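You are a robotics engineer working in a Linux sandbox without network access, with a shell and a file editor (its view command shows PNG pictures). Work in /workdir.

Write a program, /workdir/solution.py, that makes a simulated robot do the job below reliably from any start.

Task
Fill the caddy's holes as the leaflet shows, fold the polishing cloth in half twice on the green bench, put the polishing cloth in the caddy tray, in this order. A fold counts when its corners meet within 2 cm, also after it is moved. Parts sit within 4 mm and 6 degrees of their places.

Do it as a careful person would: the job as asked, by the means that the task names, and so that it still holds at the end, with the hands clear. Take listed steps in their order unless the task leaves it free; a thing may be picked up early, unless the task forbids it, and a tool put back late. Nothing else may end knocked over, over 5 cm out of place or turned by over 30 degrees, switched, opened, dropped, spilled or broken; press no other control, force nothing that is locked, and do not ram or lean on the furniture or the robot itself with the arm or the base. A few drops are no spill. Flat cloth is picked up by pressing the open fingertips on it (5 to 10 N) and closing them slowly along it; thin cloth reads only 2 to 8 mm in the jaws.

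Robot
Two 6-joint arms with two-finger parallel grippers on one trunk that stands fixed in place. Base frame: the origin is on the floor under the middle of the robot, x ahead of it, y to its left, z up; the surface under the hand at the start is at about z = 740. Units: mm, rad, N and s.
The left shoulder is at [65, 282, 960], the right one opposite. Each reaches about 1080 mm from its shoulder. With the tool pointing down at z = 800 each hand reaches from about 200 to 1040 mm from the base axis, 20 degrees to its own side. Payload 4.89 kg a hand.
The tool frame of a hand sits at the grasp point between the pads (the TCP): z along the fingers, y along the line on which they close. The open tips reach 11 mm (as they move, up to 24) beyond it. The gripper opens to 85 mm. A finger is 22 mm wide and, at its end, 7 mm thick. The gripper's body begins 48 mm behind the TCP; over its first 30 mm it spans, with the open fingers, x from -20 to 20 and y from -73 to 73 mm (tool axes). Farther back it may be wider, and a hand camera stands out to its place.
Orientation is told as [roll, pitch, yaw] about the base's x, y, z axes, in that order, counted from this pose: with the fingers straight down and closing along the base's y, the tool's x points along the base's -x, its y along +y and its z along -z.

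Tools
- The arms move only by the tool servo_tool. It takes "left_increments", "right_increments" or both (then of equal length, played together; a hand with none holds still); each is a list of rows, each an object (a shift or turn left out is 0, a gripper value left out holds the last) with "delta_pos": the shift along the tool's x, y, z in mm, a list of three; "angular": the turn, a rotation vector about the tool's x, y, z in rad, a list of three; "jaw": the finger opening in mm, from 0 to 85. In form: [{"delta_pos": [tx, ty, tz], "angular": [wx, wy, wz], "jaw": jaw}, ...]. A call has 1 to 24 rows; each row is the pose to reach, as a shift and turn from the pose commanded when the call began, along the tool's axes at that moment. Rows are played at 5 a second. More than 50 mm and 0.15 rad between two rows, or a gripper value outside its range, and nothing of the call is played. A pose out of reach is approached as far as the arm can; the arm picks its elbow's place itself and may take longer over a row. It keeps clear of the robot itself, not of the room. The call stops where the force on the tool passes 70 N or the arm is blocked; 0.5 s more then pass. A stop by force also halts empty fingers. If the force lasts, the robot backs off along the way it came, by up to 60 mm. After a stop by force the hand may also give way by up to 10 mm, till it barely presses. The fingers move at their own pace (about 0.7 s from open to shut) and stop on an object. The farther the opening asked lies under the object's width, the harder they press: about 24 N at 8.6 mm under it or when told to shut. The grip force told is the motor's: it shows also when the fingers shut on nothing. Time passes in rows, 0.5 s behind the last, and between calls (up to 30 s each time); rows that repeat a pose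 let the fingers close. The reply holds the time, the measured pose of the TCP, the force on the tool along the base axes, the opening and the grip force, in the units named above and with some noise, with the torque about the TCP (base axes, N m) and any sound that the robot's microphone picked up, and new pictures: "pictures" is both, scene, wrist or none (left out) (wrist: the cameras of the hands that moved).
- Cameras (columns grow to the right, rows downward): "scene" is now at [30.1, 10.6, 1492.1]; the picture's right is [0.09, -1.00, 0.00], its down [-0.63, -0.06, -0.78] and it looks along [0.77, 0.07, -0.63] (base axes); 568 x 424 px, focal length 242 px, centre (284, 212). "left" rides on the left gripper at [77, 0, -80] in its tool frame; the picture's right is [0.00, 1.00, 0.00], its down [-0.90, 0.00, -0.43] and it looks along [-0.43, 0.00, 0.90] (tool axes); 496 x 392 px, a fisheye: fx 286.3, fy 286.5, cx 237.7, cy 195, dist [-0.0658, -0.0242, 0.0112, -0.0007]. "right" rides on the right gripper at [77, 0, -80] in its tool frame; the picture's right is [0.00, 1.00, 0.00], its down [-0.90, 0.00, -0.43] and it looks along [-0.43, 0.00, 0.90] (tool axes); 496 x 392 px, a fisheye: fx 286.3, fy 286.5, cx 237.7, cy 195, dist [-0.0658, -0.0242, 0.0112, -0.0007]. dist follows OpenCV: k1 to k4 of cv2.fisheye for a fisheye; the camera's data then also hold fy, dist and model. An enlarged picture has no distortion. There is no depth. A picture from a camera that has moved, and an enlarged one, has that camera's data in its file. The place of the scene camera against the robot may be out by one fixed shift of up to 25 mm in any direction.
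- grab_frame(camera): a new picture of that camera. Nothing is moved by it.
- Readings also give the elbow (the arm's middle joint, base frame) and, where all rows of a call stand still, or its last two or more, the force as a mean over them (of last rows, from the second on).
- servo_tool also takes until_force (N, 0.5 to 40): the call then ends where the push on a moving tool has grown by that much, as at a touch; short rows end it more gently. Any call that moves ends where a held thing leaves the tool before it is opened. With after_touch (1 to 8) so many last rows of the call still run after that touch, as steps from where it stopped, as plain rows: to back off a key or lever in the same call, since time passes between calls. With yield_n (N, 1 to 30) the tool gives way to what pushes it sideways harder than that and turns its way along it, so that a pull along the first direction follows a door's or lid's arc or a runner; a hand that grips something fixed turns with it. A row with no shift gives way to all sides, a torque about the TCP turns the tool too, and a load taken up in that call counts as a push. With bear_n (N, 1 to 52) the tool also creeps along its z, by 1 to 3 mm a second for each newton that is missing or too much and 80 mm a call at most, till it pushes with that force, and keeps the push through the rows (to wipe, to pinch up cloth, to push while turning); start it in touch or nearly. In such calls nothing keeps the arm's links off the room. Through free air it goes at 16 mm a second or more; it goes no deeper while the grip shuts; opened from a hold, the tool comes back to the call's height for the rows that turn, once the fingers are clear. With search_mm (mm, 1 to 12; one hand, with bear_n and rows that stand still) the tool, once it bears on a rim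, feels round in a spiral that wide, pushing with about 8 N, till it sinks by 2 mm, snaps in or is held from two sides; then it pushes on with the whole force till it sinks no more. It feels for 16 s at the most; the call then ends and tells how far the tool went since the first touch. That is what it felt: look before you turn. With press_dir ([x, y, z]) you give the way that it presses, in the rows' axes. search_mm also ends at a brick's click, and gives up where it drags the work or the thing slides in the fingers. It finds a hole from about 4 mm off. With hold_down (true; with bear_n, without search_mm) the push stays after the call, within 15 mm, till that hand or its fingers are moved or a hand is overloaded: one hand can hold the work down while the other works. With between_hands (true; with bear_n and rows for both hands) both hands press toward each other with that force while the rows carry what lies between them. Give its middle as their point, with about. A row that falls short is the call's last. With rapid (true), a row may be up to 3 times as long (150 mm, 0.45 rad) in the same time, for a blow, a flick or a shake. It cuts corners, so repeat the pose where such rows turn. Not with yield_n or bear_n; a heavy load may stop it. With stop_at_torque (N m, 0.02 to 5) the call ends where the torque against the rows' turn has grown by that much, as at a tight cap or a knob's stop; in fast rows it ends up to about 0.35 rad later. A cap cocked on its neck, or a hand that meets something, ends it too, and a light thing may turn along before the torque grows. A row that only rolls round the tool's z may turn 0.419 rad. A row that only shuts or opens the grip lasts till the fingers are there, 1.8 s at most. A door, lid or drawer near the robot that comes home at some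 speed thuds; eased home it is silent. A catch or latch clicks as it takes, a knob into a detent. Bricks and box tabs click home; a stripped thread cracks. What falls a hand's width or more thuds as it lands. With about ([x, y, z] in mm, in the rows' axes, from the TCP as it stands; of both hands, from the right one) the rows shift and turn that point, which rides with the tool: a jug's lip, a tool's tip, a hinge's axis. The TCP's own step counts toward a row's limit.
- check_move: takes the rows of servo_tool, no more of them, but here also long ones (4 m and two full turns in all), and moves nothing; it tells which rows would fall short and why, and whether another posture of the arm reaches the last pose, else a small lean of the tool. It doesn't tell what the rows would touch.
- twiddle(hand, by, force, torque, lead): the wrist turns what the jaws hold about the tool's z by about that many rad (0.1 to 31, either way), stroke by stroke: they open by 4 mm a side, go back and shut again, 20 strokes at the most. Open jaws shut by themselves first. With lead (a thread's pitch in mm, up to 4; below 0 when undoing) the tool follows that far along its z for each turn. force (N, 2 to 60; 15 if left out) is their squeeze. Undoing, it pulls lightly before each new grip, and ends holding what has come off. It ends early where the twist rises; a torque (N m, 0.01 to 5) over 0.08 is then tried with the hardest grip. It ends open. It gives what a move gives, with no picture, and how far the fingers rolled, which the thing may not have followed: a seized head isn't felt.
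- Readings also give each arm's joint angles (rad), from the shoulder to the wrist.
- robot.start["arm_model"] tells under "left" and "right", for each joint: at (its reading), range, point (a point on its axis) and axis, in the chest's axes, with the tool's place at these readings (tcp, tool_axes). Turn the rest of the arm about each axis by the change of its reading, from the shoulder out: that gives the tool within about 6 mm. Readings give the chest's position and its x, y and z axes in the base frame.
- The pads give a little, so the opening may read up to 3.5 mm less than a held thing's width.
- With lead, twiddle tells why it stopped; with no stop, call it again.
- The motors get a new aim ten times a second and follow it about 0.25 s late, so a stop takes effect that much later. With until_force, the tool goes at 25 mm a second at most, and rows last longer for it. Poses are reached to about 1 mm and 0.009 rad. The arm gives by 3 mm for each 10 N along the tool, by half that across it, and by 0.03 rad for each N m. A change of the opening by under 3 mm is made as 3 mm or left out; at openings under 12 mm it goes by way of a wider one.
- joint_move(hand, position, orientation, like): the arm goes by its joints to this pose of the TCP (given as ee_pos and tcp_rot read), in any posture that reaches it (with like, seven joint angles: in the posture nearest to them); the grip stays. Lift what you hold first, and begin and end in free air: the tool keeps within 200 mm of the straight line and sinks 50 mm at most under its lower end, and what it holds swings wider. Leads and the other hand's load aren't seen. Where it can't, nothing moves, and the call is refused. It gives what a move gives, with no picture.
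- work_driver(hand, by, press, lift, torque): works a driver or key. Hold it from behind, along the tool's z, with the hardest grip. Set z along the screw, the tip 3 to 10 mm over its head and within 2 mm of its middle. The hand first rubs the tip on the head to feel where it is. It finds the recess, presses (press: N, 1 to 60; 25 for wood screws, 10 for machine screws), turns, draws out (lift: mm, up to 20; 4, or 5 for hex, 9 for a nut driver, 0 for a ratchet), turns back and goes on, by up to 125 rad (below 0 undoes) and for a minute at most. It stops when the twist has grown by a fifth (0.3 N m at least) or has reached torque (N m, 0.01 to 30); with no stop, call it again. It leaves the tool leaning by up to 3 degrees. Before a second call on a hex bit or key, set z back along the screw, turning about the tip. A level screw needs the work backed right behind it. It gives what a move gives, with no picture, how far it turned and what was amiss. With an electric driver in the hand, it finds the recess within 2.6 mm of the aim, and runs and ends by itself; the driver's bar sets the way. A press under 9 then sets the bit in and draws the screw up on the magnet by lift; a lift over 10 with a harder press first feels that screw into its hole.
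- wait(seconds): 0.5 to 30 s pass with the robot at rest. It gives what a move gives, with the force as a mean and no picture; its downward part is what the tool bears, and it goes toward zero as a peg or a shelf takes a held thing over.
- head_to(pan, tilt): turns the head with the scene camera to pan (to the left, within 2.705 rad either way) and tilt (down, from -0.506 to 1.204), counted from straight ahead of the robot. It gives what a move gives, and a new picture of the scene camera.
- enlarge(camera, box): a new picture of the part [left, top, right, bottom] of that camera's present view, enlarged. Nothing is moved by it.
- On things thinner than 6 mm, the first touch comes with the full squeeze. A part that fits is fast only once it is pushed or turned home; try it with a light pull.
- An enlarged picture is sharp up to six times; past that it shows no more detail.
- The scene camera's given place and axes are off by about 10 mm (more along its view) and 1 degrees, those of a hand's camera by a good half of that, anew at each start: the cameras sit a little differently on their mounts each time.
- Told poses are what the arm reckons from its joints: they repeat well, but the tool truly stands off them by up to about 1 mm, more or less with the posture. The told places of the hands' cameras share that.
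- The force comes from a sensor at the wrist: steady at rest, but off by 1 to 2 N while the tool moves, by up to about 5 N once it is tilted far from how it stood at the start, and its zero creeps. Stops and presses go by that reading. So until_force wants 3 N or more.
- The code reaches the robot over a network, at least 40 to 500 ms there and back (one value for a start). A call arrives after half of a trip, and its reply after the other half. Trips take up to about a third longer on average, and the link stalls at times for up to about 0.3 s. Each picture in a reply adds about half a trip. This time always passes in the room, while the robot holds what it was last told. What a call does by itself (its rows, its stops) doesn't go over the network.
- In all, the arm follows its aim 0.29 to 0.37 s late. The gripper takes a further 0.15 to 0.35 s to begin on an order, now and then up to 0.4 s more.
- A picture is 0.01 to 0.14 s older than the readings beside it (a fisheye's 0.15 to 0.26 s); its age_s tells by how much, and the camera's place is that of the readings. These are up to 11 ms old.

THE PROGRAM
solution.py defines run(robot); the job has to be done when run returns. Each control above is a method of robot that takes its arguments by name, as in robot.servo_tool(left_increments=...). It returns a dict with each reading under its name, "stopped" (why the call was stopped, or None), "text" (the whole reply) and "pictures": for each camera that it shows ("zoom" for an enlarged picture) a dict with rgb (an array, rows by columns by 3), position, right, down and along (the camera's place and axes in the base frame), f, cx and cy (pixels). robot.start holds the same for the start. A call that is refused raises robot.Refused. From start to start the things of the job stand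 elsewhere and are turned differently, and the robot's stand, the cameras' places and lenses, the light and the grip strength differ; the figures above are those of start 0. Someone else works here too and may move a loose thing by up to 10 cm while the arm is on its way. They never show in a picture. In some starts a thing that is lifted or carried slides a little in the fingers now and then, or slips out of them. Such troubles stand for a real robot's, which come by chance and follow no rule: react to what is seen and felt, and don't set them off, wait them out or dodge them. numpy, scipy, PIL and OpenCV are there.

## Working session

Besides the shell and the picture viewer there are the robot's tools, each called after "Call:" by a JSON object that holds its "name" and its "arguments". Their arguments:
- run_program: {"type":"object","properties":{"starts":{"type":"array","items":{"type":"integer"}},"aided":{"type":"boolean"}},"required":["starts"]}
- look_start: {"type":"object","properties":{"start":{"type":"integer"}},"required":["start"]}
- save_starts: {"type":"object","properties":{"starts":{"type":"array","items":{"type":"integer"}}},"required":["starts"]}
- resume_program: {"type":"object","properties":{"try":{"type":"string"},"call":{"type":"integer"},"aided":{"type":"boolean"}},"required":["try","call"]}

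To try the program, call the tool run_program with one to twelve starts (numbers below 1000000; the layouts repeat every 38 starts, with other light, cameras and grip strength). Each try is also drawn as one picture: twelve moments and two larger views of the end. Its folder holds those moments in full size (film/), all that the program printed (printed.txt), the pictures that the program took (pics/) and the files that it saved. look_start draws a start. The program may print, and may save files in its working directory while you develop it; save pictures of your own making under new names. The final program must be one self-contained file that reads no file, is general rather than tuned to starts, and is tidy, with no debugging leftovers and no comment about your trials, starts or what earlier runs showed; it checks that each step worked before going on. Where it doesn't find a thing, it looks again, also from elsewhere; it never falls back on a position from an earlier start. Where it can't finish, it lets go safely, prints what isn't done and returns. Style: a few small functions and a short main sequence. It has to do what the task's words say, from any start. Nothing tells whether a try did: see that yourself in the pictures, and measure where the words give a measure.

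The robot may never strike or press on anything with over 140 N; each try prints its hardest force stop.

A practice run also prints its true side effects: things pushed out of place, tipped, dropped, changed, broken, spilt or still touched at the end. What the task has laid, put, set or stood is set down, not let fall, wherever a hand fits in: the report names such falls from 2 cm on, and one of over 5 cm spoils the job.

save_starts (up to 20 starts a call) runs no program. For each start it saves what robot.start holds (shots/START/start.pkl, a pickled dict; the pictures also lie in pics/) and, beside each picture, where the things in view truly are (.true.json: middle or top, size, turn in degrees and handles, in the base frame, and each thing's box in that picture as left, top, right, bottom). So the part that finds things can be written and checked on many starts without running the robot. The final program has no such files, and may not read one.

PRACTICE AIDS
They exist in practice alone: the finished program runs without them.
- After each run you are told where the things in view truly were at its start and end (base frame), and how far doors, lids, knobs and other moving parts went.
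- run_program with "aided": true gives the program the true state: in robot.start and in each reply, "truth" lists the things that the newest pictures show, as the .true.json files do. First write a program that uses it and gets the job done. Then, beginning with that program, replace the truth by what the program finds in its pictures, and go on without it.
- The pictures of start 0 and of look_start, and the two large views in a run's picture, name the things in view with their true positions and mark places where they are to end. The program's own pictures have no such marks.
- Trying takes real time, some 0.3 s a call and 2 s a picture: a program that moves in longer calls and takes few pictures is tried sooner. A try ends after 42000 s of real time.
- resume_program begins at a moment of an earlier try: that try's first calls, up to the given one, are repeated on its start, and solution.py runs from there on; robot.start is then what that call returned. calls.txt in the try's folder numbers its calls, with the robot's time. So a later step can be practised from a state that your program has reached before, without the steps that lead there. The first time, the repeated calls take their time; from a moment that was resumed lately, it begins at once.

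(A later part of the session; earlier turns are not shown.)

View /workdir/view/a.png

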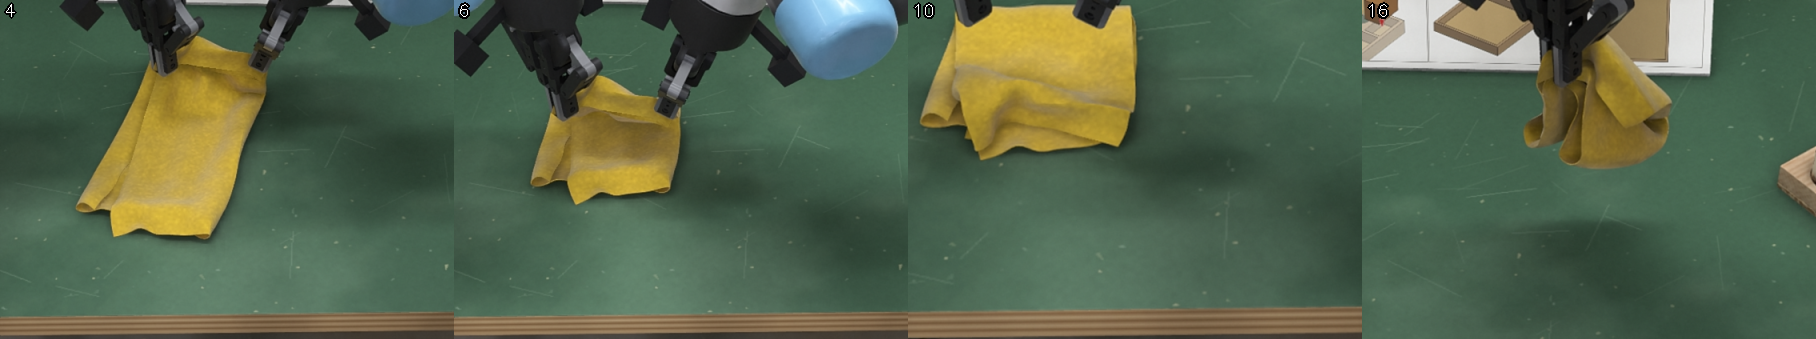

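```bash
cd /workdir; ls; wc -l src/*; cat build.sh; cat src/a_head.py src/b_models.py src/c_view.py
```

```text
__pycache__
build.sh
dev
last.sh
pics
runs
shots
solution.py
src
start0
view
zl.sh
   61 src/a_head.py
   55 src/b_models.py
  128 src/c_view.py
   66 src/d_calib.py
   20 src/e1.py
   22 src/e2.py
  106 src/e_rig.py
   70 src/exp_base.py
  301 src/f_parts.py
   18 src/x1.py
  115 src/x_base.py
    6 src/y_main.py
   43 src/z_dev.py
 1011 total
#!/bin/bash
# build.sh main.py -> development build
cd /workdir; cat src/a_head.py src/b_models.py src/c_view.py src/e_rig.py src/d_calib.py src/f_parts.py "$@" src/z_dev.py > solution.py; python3 -m py_compile solution.py; date
"""Packs the polishing kit: four parts go into the caddy's holes, then the cloth is spread,
folded twice and laid in the tray. Lengths are in mm, angles in rad, in the base frame."""
import itertools
from collections import namedtuple

import cv2
import numpy as np
from scipy.optimize import least_squares
from scipy.spatial.transform import Rotation

BENCH = 740.0
HANDS = ("left", "right")
SIDE = {"left": 1, "right": -1}
UP = np.array([0.0, 0.0, 1.0])
norm = np.linalg.norm


class Trouble(Exception):
    """A step did not work."""


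# ---------------------------------------------------------------- geometry

class Pose(namedtuple("Pose", "p R")):
    """A position and a rotation matrix."""

    def at(self, points):
        return np.asarray(points, float) @ self.R.T + self.p

    def local(self, points):
        return (points - self.p) @ self.R

    def shifted(self, by):
        return Pose(self.p + by, self.R)


def turn(angle, axis=UP):
    return Rotation.from_rotvec(angle * np.asarray(axis, float)).as_matrix()


def xyz(point, z=0.0):
    return np.array([point[0], point[1], z], float)


def unit(v):
    return v / (norm(v, axis=-1, keepdims=True) + 1e-9)


def heading(v):
    return np.arctan2(v[1], v[0])


def wrap(angle):
    return (angle + np.pi) % (2 * np.pi) - np.pi


def tool(point, yaw=0.0, pitch=0.0):
    """A hand's pose. With no yaw and pitch the fingers point down and close along y."""
    return Pose(np.array(point, float), turn(yaw) @ turn(np.pi + pitch, (0, 1, 0)))


# ---------------------------------------------------------------- what the things look like
# A shape is a list of convex pieces, each with its colour; its origin is the middle of its foot.

GREEN, WOOD = (70, 110, 85), (205, 175, 140)


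def ring(radius, z, x=0.0, y=0.0):
    a = np.linspace(0, 2 * np.pi, 48, endpoint=False)
    return np.c_[x + radius * np.cos(a), y + radius * np.sin(a), np.full(len(a), z)]


def oblong(length, width, z, x=0.0, y=0.0):
    return np.array([[x + i * length / 2, y + j * width / 2, z]
                     for i, j in ((-1, -1), (1, -1), (1, 1), (-1, 1))])


def lathe(*bands):
    """A round shape from bands (lower z, its radius, upper z, its radius, colour)."""
    return [(np.r_[ring(r0, z0), ring(r1, z1)], colour) for z0, r0, z1, r1, colour in bands]


def caddy_shape():
    """The outer box, the tray's floor, the rims, the rack and the rack's four holes."""
    shade = (120, 95, 68)
    pieces = [(np.r_[oblong(220, 303, 0), oblong(220, 303, RIM)], shade),
              (oblong(204, 209, FLOOR, y=TRAY[1]), (175, 155, 115)),
              (oblong(220, 8, RIM, y=-147.5), WOOD), (oblong(220, 86, RIM, y=RACK), WOOD)]
    pieces += [(oblong(8, 303, RIM, x), WOOD) for x in (-106, 106)]
    pieces += [(ring(radius, RIM, x, RACK), shade) for radius, x in ((23, -79), (15, -31), (28, 24))]
    return pieces + [(oblong(38, 72, RIM, 83, RACK), shade)]


RIM, FLOOR, RACK, TRAY = 28.0, 6.0, 108.5, (0.0, -39.0, 6.0)

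# period: the turn after which a thing looks the same again (0 if it is round); width: between
# the jaws; grip: the height at which it is held; hole: its place along the caddy's rack.
Thing = namedtuple("Thing", "name period width grip hole shape")
CADDY = Thing("caddy", 2 * np.pi, None, None, None, caddy_shape())
PARTS = (  # in the leaflet's order
    Thing("shellac bottle", 0, 44, 76, -79, lathe(
        (0, 22, 28, 22, (50, 75, 45)), (28, 22, 67.5, 22, (200, 195, 175)),
        (67.5, 22, 75, 22, (85, 50, 22)), (75, 22, 90, 10, (100, 55, 20)),
        (100.5, 12.5, 116, 12.5, (35, 35, 38)))),
    Thing("oil dropper", 0, 28, 62, -31, lathe(
        (0, 14, 61.5, 14, (180, 185, 185)), (61.5, 14, 72, 8, (190, 195, 195)),
        (71.5, 8.5, 83.5, 8.5, (150, 35, 35)), (83.5, 3.5, 102, 2, (140, 28, 28)))),
    Thing("beeswax jar", 0, 56, 50, 24, lathe(
        (0, 27, 11.5, 27, (140, 150, 140)), (11.5, 27, 41.5, 27, (28, 65, 45)),
        (41.5, 28, 52.5, 28, (100, 85, 25)), (52.5, 28, 54, 26.5, (165, 125, 35)))),
    Thing("cork block", np.pi, 70, 43, 83, [
        (np.r_[oblong(36, 70, 0), oblong(36, 70, 45)], (135, 90, 52)),
        (oblong(36, 70, 45), (195, 140, 88))]),
)


# ---------------------------------------------------------------- pictures

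class View:
    """A picture and its camera, whose pose is corrected by a shift and a turn of its mount."""

    def __init__(self, picture, mount=np.zeros(6)):
        self.picture, self.rgb = picture, picture["rgb"]
        told = np.array([picture["right"], picture["down"], picture["along"]])
        self.eye = picture["position"] + mount[:3] @ told
        self.axes = turn(1.0, mount[3:]) @ told

    def pixels(self, points):
        x, y, z = np.moveaxis((points - self.eye) @ self.axes.T, -1, 0)
        lens = self.picture
        if lens.get("model") == "fisheye":
            r = np.hypot(x, y) + 1e-9
            angle = np.arctan2(r, z)
            scale = angle * np.polyval([*lens["dist"][::-1], 1], angle ** 2) / r
        else:
            scale = 1 / np.maximum(z, 1.0)
        return np.stack([lens["cx"] + lens["f"] * x * scale,
                         lens["cy"] + lens.get("fy", lens["f"]) * y * scale], -1)

    def plan(self, centre, cells, cell, image=None):
        """The picture cast onto the level plane around centre; rows run along x, columns along y."""
        image = self.rgb if image is None else image
        coarser = cell * self.picture["f"] / norm(centre - self.eye)
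        if coarser > 1.3:
            image = cv2.GaussianBlur(image, None, 0.4 * coarser)
        x, y = np.mgrid[-cells:cells + 1, -cells:cells + 1] * cell
        where = self.pixels(centre + np.dstack([x, y, 0 * x])).astype(np.float32)
        return cv2.remap(image, where, None, cv2.INTER_LINEAR)

    def cast(self, points, z):
        """Where the lines of sight through the points meet the level z."""
        rays = points - self.eye
        return self.eye + rays * (z - self.eye[2]) / np.minimum(rays[..., 2:], -1.0)


def draw(view, shape, pose, centre, cell, ground):
    """What View.plan would show around centre if the shape stood at this pose."""
    pieces = [(view.cast(pose.at(points), centre[2]) - centre, colour) for points, colour in shape]
    if (view.eye - centre) @ pose.R[:, 2] < 0:
        pieces.reverse()
    cells = int(max(np.abs(points).max() for points, _ in pieces) / cell) + 6
    size = 2 * cells + 1
    image = np.full((3 * size, 3 * size, 3), ground, np.uint8)
    for points, colour in pieces:
        corners = np.round(((points[:, 1::-1] / cell + cells) * 3 + 1) * 16).astype(np.int32)
        cv2.fillConvexPoly(image, cv2.convexHull(corners), colour, shift=4)
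    return cv2.resize(image, (size, size), interpolation=cv2.INTER_AREA)


def edges(image):
    """Colour gradients, about 1 long at any clear edge whatever the light."""
    level = cv2.GaussianBlur(np.log(image.astype(np.float32) + 15), None, 1.0)
    level -= 0.6 * level.mean(2, keepdims=True)
    slopes = [cv2.Sobel(level, -1, i, 1 - i, scale=0.125) for i in (0, 1)]
    size = np.sqrt((slopes[0] ** 2 + slopes[1] ** 2).sum(2, keepdims=True) + 0.04 ** 2)
    return [slope / size for slope in slopes]


def summit(before, best, after):
    """The offset of a parabola's top from the middle one of three values."""
    return np.clip(0.5 * (after - before) / max(2 * best - before - after, 1e-6), -1, 1)


def match(view, shape, pose, reach, cell, ground=GREEN):
    """Slides the shape by up to reach to where its edges fit best: (fit from 0 to 1, pose)."""
    centre = pose.at(np.mean([points.mean(0) for points, _ in shape], 0) * UP)
    model = edges(draw(view, shape, pose, centre, cell, ground))
    steps = int(reach / cell) + 1
    seen = edges(view.plan(centre, len(model[0]) // 2 + steps, cell))
    shown = view.plan(centre, len(model[0]) // 2, cell, np.ones(view.rgb.shape[:2], np.float32))
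    weight = np.square(model).sum((0, 3))
    fit = sum(cv2.matchTemplate(a, b, cv2.TM_CCORR) for a, b in zip(seen, model))
    fit /= max((weight * shown).sum(), 0.6 * weight.sum())
    i, j = np.add(np.unravel_index(fit[1:-1, 1:-1].argmax(), (2 * steps - 1,) * 2), 1)
    best = np.array([i + summit(*fit[i - 1:i + 2, j]), j + summit(*fit[i, j - 1:j + 2])])
    return float(fit[i, j]), pose.shifted(xyz((best - steps) * cell))


def best_fit(fits):
    return max(fits, key=lambda fit: fit[0])


def spun(pose, angle, axis=UP, pivot=(0, 0, 0)):
    """The pose turned about one of its own points."""
    R = turn(angle, axis) @ pose.R
    return Pose(pose.at(pivot) - R @ pivot, R)


def upright(pose):
    return pose.R[2, 2] > 0.9


def refine(view, thing, pose, cells, ground=GREEN):
    """Fits place and turn on ever finer grids: (fit, pose)."""
    points = np.vstack([points for points, _ in thing.shape])
    middle = (0, 0, points[:, 2].max() / 2)
    for cell in cells:
        if thing.period or not upright(pose):
            step = 1.5 * cell / norm(points - middle, axis=1).max()
            fits = [match(view, thing.shape, spun(pose, k * step, UP, middle), 4 * cell, cell, ground)
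                    for k in range(-2, 3)]
            k = 1 + int(np.argmax([fit for fit, _ in fits[1:-1]]))
            rest = summit(*[fit for fit, _ in fits[k - 1:k + 2]])
            pose = spun(fits[k][1], rest * step, UP, middle)
        fit, pose = match(view, thing.shape, pose, 4 * cell, cell, ground)
    return fit, pose


def search(view, thing, centre, reach, stances=(Pose(np.zeros(3), np.eye(3)),)):
    """The best fit of a thing that rests on the bench within reach of centre: (fit, pose)."""
    cell, tile, step = (7, 300, 6) if thing is CADDY else (3, 130, 15)
    count = round(reach / tile)
    fits = []
    for i, j in itertools.product(range(-count, count + 1), repeat=2):
        spot = xyz(centre, BENCH) + (i * tile, j * tile, 0)
        for stance in stances:
            period = thing.period if upright(stance) else thing.period or 2 * np.pi
            for yaw in np.arange(0, period + 1e-6, np.radians(step)):
                pose = Pose(spot + turn(yaw) @ stance.p, turn(yaw) @ stance.R)
                fits.append(match(view, thing.shape, pose, tile / 2 + cell, cell))
    fits.sort(key=lambda fit: -fit[0])
    return best_fit(refine(view, thing, pose, (cell, cell / 2)) for _, pose in fits[:6])
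```

```bash
cd /workdir; cat src/e_rig.py src/d_calib.py
```

```text
# ---------------------------------------------------------------- the arms

def arm_plane(hand, pose):
    """The heading of the plane in which the arm lies, and how far the arm is stretched (at most 817)."""
    wrist = pose.at((0, 0, -242)) - (60, 420 * SIDE[hand], 960)
    azimuth = heading(wrist) + SIDE[hand] * np.arcsin(134 / max(norm(wrist[:2]), 134))
    lateral = turn(azimuth)[:, 1]
    joint = wrist + 134 * SIDE[hand] * lateral - 100 * unit(np.cross(pose.R[:, 2], lateral))
    return azimuth, norm(joint)


def angles(hand, pose):
    """Roll, pitch and yaw of a hand; the yaw is the one that the wrist gets to without winding up."""
    roll, pitch, yaw = Rotation.from_matrix(pose.R @ tool(UP).R.T).as_euler("xyz")
    azimuth = arm_plane(hand, pose)[0]
    return np.array([roll, pitch, azimuth + wrap(yaw - azimuth)])


def twist(hand, pose):
    """How far the wrist is turned from its middle."""
    return abs(wrap(heading(-pose.R[:, 0]) - arm_plane(hand, pose)[0]))


def reaches(hand, pose):
    return arm_plane(hand, pose)[1] < 803 and twist(hand, pose) < 2.7


class Rig:
    """The robot, with its latest readings."""

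    def __init__(self, robot):
        self.robot, self.now = robot, dict(robot.start)
        self.mounts = {hand: np.zeros(6) for hand in HANDS}

    def call(self, control, **arguments):
        try:
            reply = getattr(self.robot, control)(**arguments)
        except self.robot.Refused as refusal:
            raise Trouble(f"the robot refused: {refusal}") from refusal
        self.now.update(reply)
        return reply

    def pose(self, hand):
        R = Rotation.from_euler("xyz", self.now[hand + "_tcp_rot"]).as_matrix()
        return Pose(np.array(self.now[hand + "_ee_pos"], float), R @ tool(UP).R)

    def width(self, hand):
        return self.now[hand + "_grip_width"]

    def rows(self, rows, **options):
        return self.call("servo_tool", **{hand + "_increments": rows[hand] for hand in rows}, **options)

    def jaws(self, hands, openings, **options):
        self.rows({hand: [{"jaw": float(w)} for w in openings] for hand in hands}, **options)

    def move(self, routes, step=45, jaw=None, **options):
        """Takes the hands in step through their lists of poses. Tells whether a touch ended the move."""
        bases = {hand: self.pose(hand) for hand in routes}
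        stops = np.array([[np.r_[pose.p, angles(hand, pose)] for pose in [bases[hand], *route]]
                          for hand, route in routes.items()]).swapaxes(0, 1)
        path = []
        for a, b in zip(stops, stops[1:]):
            count = max(norm((b - a)[:, :3], axis=1).max() / step, np.abs(b - a)[:, 3:].sum(1).max() / 0.14)
            path += list(np.linspace(a, b, int(count) + 2)[1:])
        for first in range(0, len(path), 24):
            rows = {}
            for k, (hand, base) in enumerate(bases.items()):
                poses = [Pose(q[k, :3], Rotation.from_euler("xyz", q[k, 3:]).as_matrix() @ tool(UP).R)
                         for q in path[first:first + 24]]
                rows[hand] = [{"delta_pos": base.local(pose.p).tolist(),
                               "angular": Rotation.from_matrix(base.R.T @ pose.R).as_rotvec().tolist(),
                               **({} if jaw is None else {"jaw": float(jaw)})} for pose in poses]
                bases[hand] = poses[-1]
            stopped = self.rows(rows, **options)["stopped"]
            if stopped and "until_force" in options:
                return True
            if stopped:
                raise Trouble(stopped)
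        return False

    def rise(self, hands, by, step=30):
        self.move({hand: [self.pose(hand).shifted(by * UP)] for hand in hands}, step)

    def views(self, hands):
        """Pictures from these hands' cameras, taken once they are at rest."""
        pictures = self.rows({hand: [{}] for hand in hands}, pictures="wrist")["pictures"]
        return [View(pictures[hand], self.mounts[hand]) for hand in hands]

    def view(self, hand):
        return self.views([hand])[0]


def parked(hand):
    return tool((540, 520 * SIDE[hand], 1120))


def approach(rig, poses, jaw=85):
    """Brings open hands down to these poses from above; a hand that has none gets out of the way."""
    routes = {hand: [parked(hand)] * 2 for hand in HANDS}
    for hand, pose in poses.items():
        here = rig.pose(hand).p
        above = pose.shifted(0.25 * (here - pose.p))
        routes[hand] = [Pose(xyz(above.p, max(above.p[2], BENCH + 190)), pose.R), pose]
    rig.move(routes, jaw=jaw)


# ---------------------------------------------------------------- the hand cameras' mounts

def landmarks(view):
    """Small marks on and near the bench: their places, lines of sight and descriptors."""
    centre, cells, cell = view.cast(view.eye + 600 * view.axes[2] - 350 * UP, BENCH), 410, 0.8
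    clear = np.zeros(view.rgb.shape[:2], np.uint8)  # of the lens's rim and of the fingers
    clear[8:235, 40:-50] = clear[235:360, 175:325] = 1
    gray = cv2.cvtColor(view.plan(centre, cells, cell), cv2.COLOR_RGB2GRAY)
    sift = cv2.SIFT_create(nfeatures=1500, contrastThreshold=0.008, enable_precise_upscale=True)
    found = {k.pt: k.size for k in sift.detect(gray, view.plan(centre, cells, cell, clear))}
    marks, looks = sift.compute(gray, [cv2.KeyPoint(*at, size, 0) for at, size in found.items() if size < 14])
    places = np.array([centre + xyz((np.array(k.pt[::-1]) - cells) * cell) for k in marks])
    return places, unit((places - view.eye) @ view.axes.T), looks


def same_marks(a, b):
    """The lines of sight of those landmarks that two pictures share."""
    unlike = (a[2] ** 2).sum(1)[:, None] + (b[2] ** 2).sum(1) - 2 * a[2] @ b[2].T
    unlike[norm(a[0][:, None] - b[0], axis=2) > 40] = 1e9
    partner = unlike.argmin(1)
    first, second = np.partition(unlike, 1, axis=1)[:, :2].T
    sure = (first < 0.55 * second) & (first < 250 ** 2)
    sure &= unlike.argmin(0)[partner] == np.arange(len(partner))
    return zip(a[1][sure], b[1][partner[sure]])


def fit_mounts(shots):
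    """The mounts that make the shots (hand, picture) agree, and how many marks then do."""
    marks = [landmarks(View(picture)) for _, picture in shots]
    pairs = [(i, j, *rays) for i, j in itertools.combinations(range(len(shots)), 2)
             for rays in same_marks(marks[i], marks[j])]
    i, j, rays_i, rays_j = map(np.array, zip(*pairs))

    def gaps(mounts):
        """How far the two sights of each mark pass each other, and their parallax at the bench."""
        views = [View(picture, mounts.reshape(2, 6)[HANDS.index(hand)]) for hand, picture in shots]
        eyes, axes = np.array([v.eye for v in views]), np.array([v.axes for v in views])
        a, b = np.einsum("ni,nij->nj", rays_i, axes[i]), np.einsum("ni,nij->nj", rays_j, axes[j])
        gap = (eyes[i] + a * (BENCH - eyes[i, 2:]) / a[:, 2:]
               - eyes[j] - b * (BENCH - eyes[j, 2:]) / b[:, 2:])
        across = unit(np.cross(a, eyes[j] - eyes[i]) * (1, 1, 0))
        return (gap * across).sum(1), np.cross(gap, across)[:, 2]

    usual, mounts = np.tile([5, 5, 5, 0.01, 0.01, 0.01], 2), np.zeros(12)
    for scale, flat in ((4, 0), (1.5, 0), (0.6, 1)):
        def misfit(m):
            return np.r_[(np.array(gaps(m)).T * (1, flat)).ravel(), 0.3 * m / usual]
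        mounts = least_squares(misfit, mounts, loss="cauchy", f_scale=scale, x_scale=usual).x
    return dict(zip(HANDS, mounts.reshape(2, 6))), int((np.abs(gaps(mounts)[0]) < 1).sum())


def calibrate(rig):
    """Finds how the hand cameras really sit, from views of the bench out of several poses."""
    for aside in (0, 50):
        shots = []
        for x, y, z, yaw, pitch in ((720, 230, 1130, 0, 0), (740, 260, 960, 1.4, 0), (780, 230, 940, 0, 0.35),
                                    (740, 200, 960, -1.4, 0), (640, 230, 930, 0, -0.35)):
            rig.move({hand: [tool((x - aside, side * (y + aside), z), side * yaw, pitch)]
                      for hand, side in SIDE.items()}, jaw=85)
            shots += [(hand, view.picture) for hand, view in zip(HANDS, rig.views(HANDS))]
        rig.mounts, agreeing = fit_mounts(shots)
        if agreeing > 300:
            return
    raise Trouble("the hand cameras' pictures do not agree")
```

```bash
cd /workdir; cat src/f_parts.py
```

```text
# ---------------------------------------------------------------- surveying the bench

MAP, MAP_CELLS, MAP_CELL = np.array([800.0, 0.0, BENCH]), 140, 5.0
MAP_POINTS = MAP + np.dstack([*np.mgrid[-MAP_CELLS:MAP_CELLS + 1, -MAP_CELLS:MAP_CELLS + 1],
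                              np.zeros((2 * MAP_CELLS + 1,) * 2)]) * MAP_CELL
LOOKOUTS = ((720, 220, 1200), (800, 150, 1060), (760, 430, 1100), (600, 160, 1080))
FOUND = 0.62  # the least fit of a thing that is really there

Scene = namedtuple("Scene", "places seated bare cloth")


def colours(plan):
    """Masks of the bare bench and of yellow. The bench's own colour is the reference for both."""
    red, green, blue = np.moveaxis(np.log(cv2.GaussianBlur(plan, None, 0.7) + np.float32(8)), 2, 0)
    lit = plan.max(2) > 45
    greenness, yellowness = green - red, green - blue
    bench = lit & (greenness > np.percentile(greenness[lit], 92) - 0.12)
    greenness, yellowness = (c - np.median(c[bench]) for c in (greenness, yellowness))
    return lit & (greenness > -0.17) & (np.abs(yellowness) < 0.2), lit & (yellowness > 0.32) & (greenness < -0.2)


def tidy(mask, size):
    """The mask without gaps and specks under this size."""
    kernel = np.ones((size, size), np.uint8)
    closed = cv2.morphologyEx(mask.astype(np.uint8), cv2.MORPH_CLOSE, kernel)
    return cv2.morphologyEx(closed, cv2.MORPH_OPEN, kernel)


def hole(part, caddy):
    return Pose(caddy.at((part.hole, RACK, FLOOR)), caddy.R)


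def fallen_stances(part):
    """The ways in which a part may lie on its side, with its middle over the origin."""
    size = np.vstack([points for points, _ in part.shape]).max(0)
    stances = [Pose(np.array([-size[2] / 2, 0, size[0]]), turn(np.pi / 2, (0, 1, 0))),
               Pose(np.array([0, size[2] / 2, size[1]]), turn(np.pi / 2, (1, 0, 0)))]
    return stances if part.period else stances[:1]


def find(views, thing, last):
    """A thing's pose on the bench, or None. It is first sought where it was last seen."""
    def attempts():
        if last is not None:
            yield best_fit(refine(view, thing, last, (3, 1.5)) for view in views)
        yield best_fit(search(view, thing, view.eye + (150, 0, 0), 260) for view in views)
        if thing is not CADDY:
            yield best_fit(search(view, thing, view.eye + (150, 0, 0), 260, fallen_stances(thing))
                           for view in views)
    return next((pose for fit, pose in attempts() if fit > FOUND), None)


def is_seated(views, part, caddy):
    place = hole(part, caddy)
    fit, pose = best_fit(match(view, part.shape, place, 12, 1.5, ground)
                         for view in views for ground in (WOOD, GREEN))
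    return fit > 0.5 and norm(pose.p - place.p) < 6


def survey(rig, known, wanted):
    """Looks over the bench, from further places if need be, till the caddy and the wanted part are found."""
    places, seated, masks = {}, set(), []
    for x, y, z in LOOKOUTS:
        rig.move({hand: [tool((x, side * y, z))] for hand, side in SIDE.items()}, jaw=85)
        views = rig.views(HANDS)
        masks += [colours(view.plan(MAP, MAP_CELLS, MAP_CELL)) for view in views]
        for thing in (CADDY, *PARTS):
            if thing.name in places:
                continue
            if thing is not CADDY and CADDY.name in places and is_seated(views, thing, places[CADDY.name]):
                seated.add(thing.name)
                places[thing.name] = hole(thing, places[CADDY.name])
            elif (pose := find(views, thing, known.get(thing.name))) is not None:
                places[thing.name] = pose
        if all(thing.name in places for thing in (CADDY, *wanted)):
            known.update(places)
            bare, yellow = np.any(masks, 0)
            return Scene(places, seated, tidy(bare, 3), tidy(yellow & ~bare, 3))
    raise Trouble("not found: " + ", ".join(t.name for t in (CADDY, *wanted) if t.name not in places))


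# ---------------------------------------------------------------- planning a part's move

Grasp = namedtuple("Grasp", "pose width cost")  # the pose is the hand's, in the part's frame
Plan = namedtuple("Plan", "cost hand grasp source target")


def joined(outer, inner):
    return Pose(outer.at(inner.p), outer.R @ inner.R)


def relative(outer, pose):
    return Pose(outer.local(pose.p), outer.R.T @ pose.R)


def skin(thing):
    """Points all over a thing."""
    if thing is CADDY:
        return np.array([(x, y, RIM) for x in range(-110, 111, 10) for y in range(-150, 151, 10)
                         if abs(x) > 100 or not -145 < y < 65])
    rims = [np.split(points, 2) if np.ptp(points[:, 2]) else (points, np.roll(points, 1, 0))
            for points, _ in thing.shape]
    return np.vstack([np.linspace(a, b, 4)[:, ::len(a) // 12 or 1].reshape(-1, 3) for a, b in rims])


def obstacles(scene, but=None):
    """Points on the cloth, the caddy and the parts."""
    heap = MAP_POINTS[::3, ::3][scene.cloth[::3, ::3] > 0] + 30 * UP
    if but is not None:
        heap = heap[norm(heap - scene.places[but.name].p, axis=1) > 60]
    return np.vstack([heap] + [scene.places[thing.name].at(skin(thing)) for thing in (CADDY, *PARTS)
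                               if thing is not but and thing.name in scene.places])


def clearance(pose, jaw, points):
    """The least gap between a hand, taken as a few balls, and the points or the bench."""
    tips = 24 - 13 * (jaw / 85) ** 3
    balls = np.array([(0, 0, -72, 24), (0, 0, -115, 42), (0, 0, -170, 45), (0, 0, -242, 62), (86, 0, -98, 34)]
                     + [(x, side * y, z, r) for side in (-1, 1) for x, y, z, r in (
                         (-6, jaw / 2 + 4, tips - 5, 5), (6, jaw / 2 + 4, tips - 5, 5),
                         (0, jaw / 2 + 9, tips - 25, 12), (0, jaw / 2 + 16, tips - 50, 18), (0, 48, -66, 22))])
    centres = pose.at(balls[:, :3])
    gaps = norm(centres[:, None] - points, axis=2).min(1) - balls[:, 3]
    return min(gaps.min(), 4 * (centres[:, 2] - balls[:, 3] - BENCH).min())


def grasps(part, pose):
    """Ways to hold a part: leaning helps the reach, and lets a fallen part be stood up."""
    sides = [(0, part.width)] + ([(np.pi / 2, 36)] if part.period else [])
    leans = (0, -10, 10, -20, 20, -30, 30, -40, 40) if upright(pose) else (-45, 45, -60, 60, -35, 35)
    for (yaw, width), lean in itertools.product(sides, leans):
        for back in (0,) if upright(pose) else (0, 8, 17):
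            hand = tool((0, 0, part.grip * (1 if upright(pose) else 0.75)), yaw, np.radians(lean))
            yield Grasp(Pose(hand.at((0, 0, -back)), hand.R), width, abs(lean) / 4 + back / 2)


def best_stance(hand, part, pose, grasp, jaw, points):
    """Of a part's like-looking poses, the one at which this grasp suits the arm best: (cost, pose)."""
    options = [(np.inf, pose)]
    for angle in np.arange(0, 2 * np.pi, part.period or (np.pi / 12 if upright(pose) else np.pi)):
        stance = Pose(pose.p, pose.R @ turn(angle))
        held = joined(stance, grasp.pose)
        if held.R[2, 2] < -0.45 and abs(held.R[2, 1]) < 0.1 and reaches(hand, held.shifted(70 * UP)):
            gap = clearance(held, jaw, points)
            options.append((2 * twist(hand, held) ** 2 + max(14 - gap, 0) + 20 * max(1 - gap, 0), stance))
    return min(options, key=lambda option: option[0])


def relay_spot(scene, part):
    """A bare place that both hands reach, where a part can be stood and taken up afresh."""
    own = norm(MAP_POINTS - scene.places[part.name].p, axis=2) < 45
    room = cv2.distanceTransform(scene.bare | own, cv2.DIST_L2, 5) * MAP_CELL
    far = np.hypot(MAP_POINTS[..., 0] - 60, np.abs(MAP_POINTS[..., 1]) + 420)
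    merit = np.minimum(room, 85) - 0.5 * np.maximum(far - 870, 0) - 0.02 * np.abs(far - 800)
    return MAP_POINTS[np.unravel_index(merit.argmax(), merit.shape)]


def plan_move(scene, part, target, into_hole):
    """The cheapest way for either hand to take the part to the target."""
    points, source, plans = obstacles(scene, part), scene.places[part.name], []
    for hand, grasp in itertools.product(HANDS, grasps(part, source)):
        if into_hole and (grasp.width != part.width or grasp.cost > 5):
            continue
        take, start = best_stance(hand, part, source, grasp, min(grasp.width + 24, 85), points)
        put, end = best_stance(hand, part, target, grasp, grasp.width + 10, points) if take < np.inf else (0, None)
        plans.append(Plan(take + put + grasp.cost, hand, grasp, start, end))
    return min(plans, key=lambda plan: plan.cost, default=Plan(np.inf, *[None] * 4))


# ---------------------------------------------------------------- moving a part

def highest(hand, pose, z):
    """The pose raised towards z, as far as the arm reaches."""
    while pose.p[2] < z and reaches(hand, pose.shifted(5 * UP)):
        pose = pose.shifted(5 * UP)
    return pose


def sight(rig, hand, part, pose, cells):
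    """The part's pose from close by."""
    fit, pose = refine(rig.view(hand), part, pose, cells)
    if fit < 0.45:
        raise Trouble(f"the {part.name} is not where it was")
    return pose


def pick(rig, part, plan):
    """Closes the hand on the part and gives the part's pose in the hand's frame."""
    hand, grasp = plan.hand, plan.grasp
    approach(rig, {hand: highest(hand, joined(plan.source, grasp.pose), BENCH + 155)})
    pose = sight(rig, hand, part, plan.source, (3, 1))
    held, jaw = joined(pose, grasp.pose), min(grasp.width + 24, 85)
    rig.move({hand: [held.shifted(65 * UP)]}, jaw=jaw)
    if rig.move({hand: [held]}, 10, until_force=6):
        raise Trouble(f"the hand met something on its way down to the {part.name}")
    pose = sight(rig, hand, part, pose, (1.5, 0.6))
    rig.move({hand: [joined(pose, grasp.pose)]})
    rig.jaws([hand], [grasp.width + 8, grasp.width + 3, grasp.width - 2, grasp.width - 12])
    if abs(rig.width(hand) + 1 - grasp.width) > 4:
        raise Trouble(f"the {part.name} is not in the jaws")
    inside = relative(rig.pose(hand), pose)
    squared = turn(-heading((inside.R @ grasp.pose.R)[:, 0])) if part.period else np.eye(3)
    return Pose(inside.p * (1, 0, 1), squared @ inside.R)  # the jaws centre it and square it up


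def holding(target, inside):
    """The hand's pose that puts a held part at the target."""
    R = target.R @ inside.R.T
    return Pose(target.p - R @ inside.p, R)


def carry(rig, scene, part, plan, inside, goal):
    """Takes the held part over to the goal, no higher than what is in the way requires."""
    hand, points = plan.hand, obstacles(scene, part)
    start, end = rig.pose(hand), holding(goal, inside)
    way = np.linspace(start.p, end.p, 30)
    near = norm(points[:, None, :2] - way[:, :2], axis=2).min(1)
    top = max(points[near < 60, 2].max(initial=BENCH), points[near < 115, 2].max(initial=BENCH) - 60)
    z = max(top + part.grip + 16, end.p[2])
    over = [highest(hand, pose, z) for pose in (start, end)]
    rig.move({hand: [over[0]]}, 20)
    rig.move({hand: [over[1], end]}, 35)
    if abs(rig.width(hand) + 1 - plan.grasp.width) > 4:
        raise Trouble(f"the {part.name} has slipped from the jaws")


def let_go(rig, hand, width):
    rig.jaws([hand], [width + 3, min(width + 12, 85)])
    rig.move({hand: [highest(hand, rig.pose(hand), BENCH + 165)]}, 25)


def insert(rig, scene, part, plan, inside):
    """Lines the held part up with its hole and lowers it till it stands on the hole's floor."""
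    hand, caddy = plan.hand, scene.places[CADDY.name]
    in_caddy = relative(caddy, plan.target)
    for _ in range(3):
        view = rig.view(hand)
        fit, caddy = refine(view, CADDY, caddy, (2, 0.7))
        if fit < 0.2:
            raise Trouble("the caddy is not where it was")
        LOG('caddy fit',fit,caddy.p,np.degrees(heading(caddy.R[:,0])))
        pose = joined(rig.pose(hand), inside)
        f2, p2 = match(view, part.shape, pose, 6, 0.6, WOOD)
        LOG('in hand fit',f2,p2.p-pose.p)
        seat = holding(joined(caddy, in_caddy), inside)
        rig.move({hand: [seat.shifted(26 * UP)]}, 10)
        rig.move({hand: [seat.shifted(25 * UP)]})
        rig.move({hand: [seat.shifted(-4 * UP)]}, 2, until_force=4)
        LOG('depth',rig.pose(hand).p-seat.p)
        if rig.pose(hand).p[2] > seat.p[2] + 3:
            rig.rows({hand: [{}] * 4}, bear_n=8, search_mm=4, press_dir=(-UP @ seat.R).tolist())
            LOG('searched',rig.pose(hand).p-seat.p)
        if rig.pose(hand).p[2] < seat.p[2] + 3:
            return
        rig.move({hand: [seat.shifted(34 * UP)]}, 10)
    raise Trouble(f"the {part.name} does not go into its hole")


def move_part(rig, scene, part):
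    """Puts the part in its hole or, if no hand can do that in one go, on a place in between."""
    plan = plan_move(scene, part, hole(part, scene.places[CADDY.name]), True)
    direct = plan.cost < 60
    if not direct:
        spot = relay_spot(scene, part)
        plan = min((plan_move(scene, part, Pose(spot, turn(yaw)), False)
                    for yaw in np.arange(0, part.period + 1e-6, np.pi / 4)), key=lambda plan: plan.cost)
    LOG('plan',part.name,direct,plan.cost,plan.hand,plan.grasp.cost,plan.source.p,plan.target and plan.target.p)
    if plan.cost == np.inf:
        raise Trouble(f"the {part.name} is out of reach")
    inside = pick(rig, part, plan)
    carry(rig, scene, part, plan, inside, plan.target.shifted((36 if direct else 14) * UP))
    if direct:
        insert(rig, scene, part, plan, inside)
    else:
        rig.move({plan.hand: [holding(plan.target.shifted(-10 * UP), inside)]}, 2, until_force=4)
    let_go(rig, plan.hand, plan.grasp.width)


def withdraw(rig):
    """Sets down whatever the hands hold and lifts them clear."""
    for hand in HANDS:
        if rig.now[hand + "_gripper_force"] > 5 and rig.width(hand) > 1:
            here = rig.pose(hand)
            rig.move({hand: [Pose(xyz(here.p, BENCH + 20), here.R)]}, 4, until_force=4)
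        let_go(rig, hand, min(rig.width(hand) + 3, 82))


def fill_caddy(rig, known):
    for _ in range(6 * len(PARTS)):
        scene = survey(rig, known, PARTS)
        left = [part for part in PARTS if part.name not in scene.seated]
        if not left:
            return
        try:
            move_part(rig, scene, left[0])
        except Trouble as trouble:
            print(f"Trying again: {trouble}")
            withdraw(rig)
    raise Trouble(f"the {left[0].name} is not in its hole")
```

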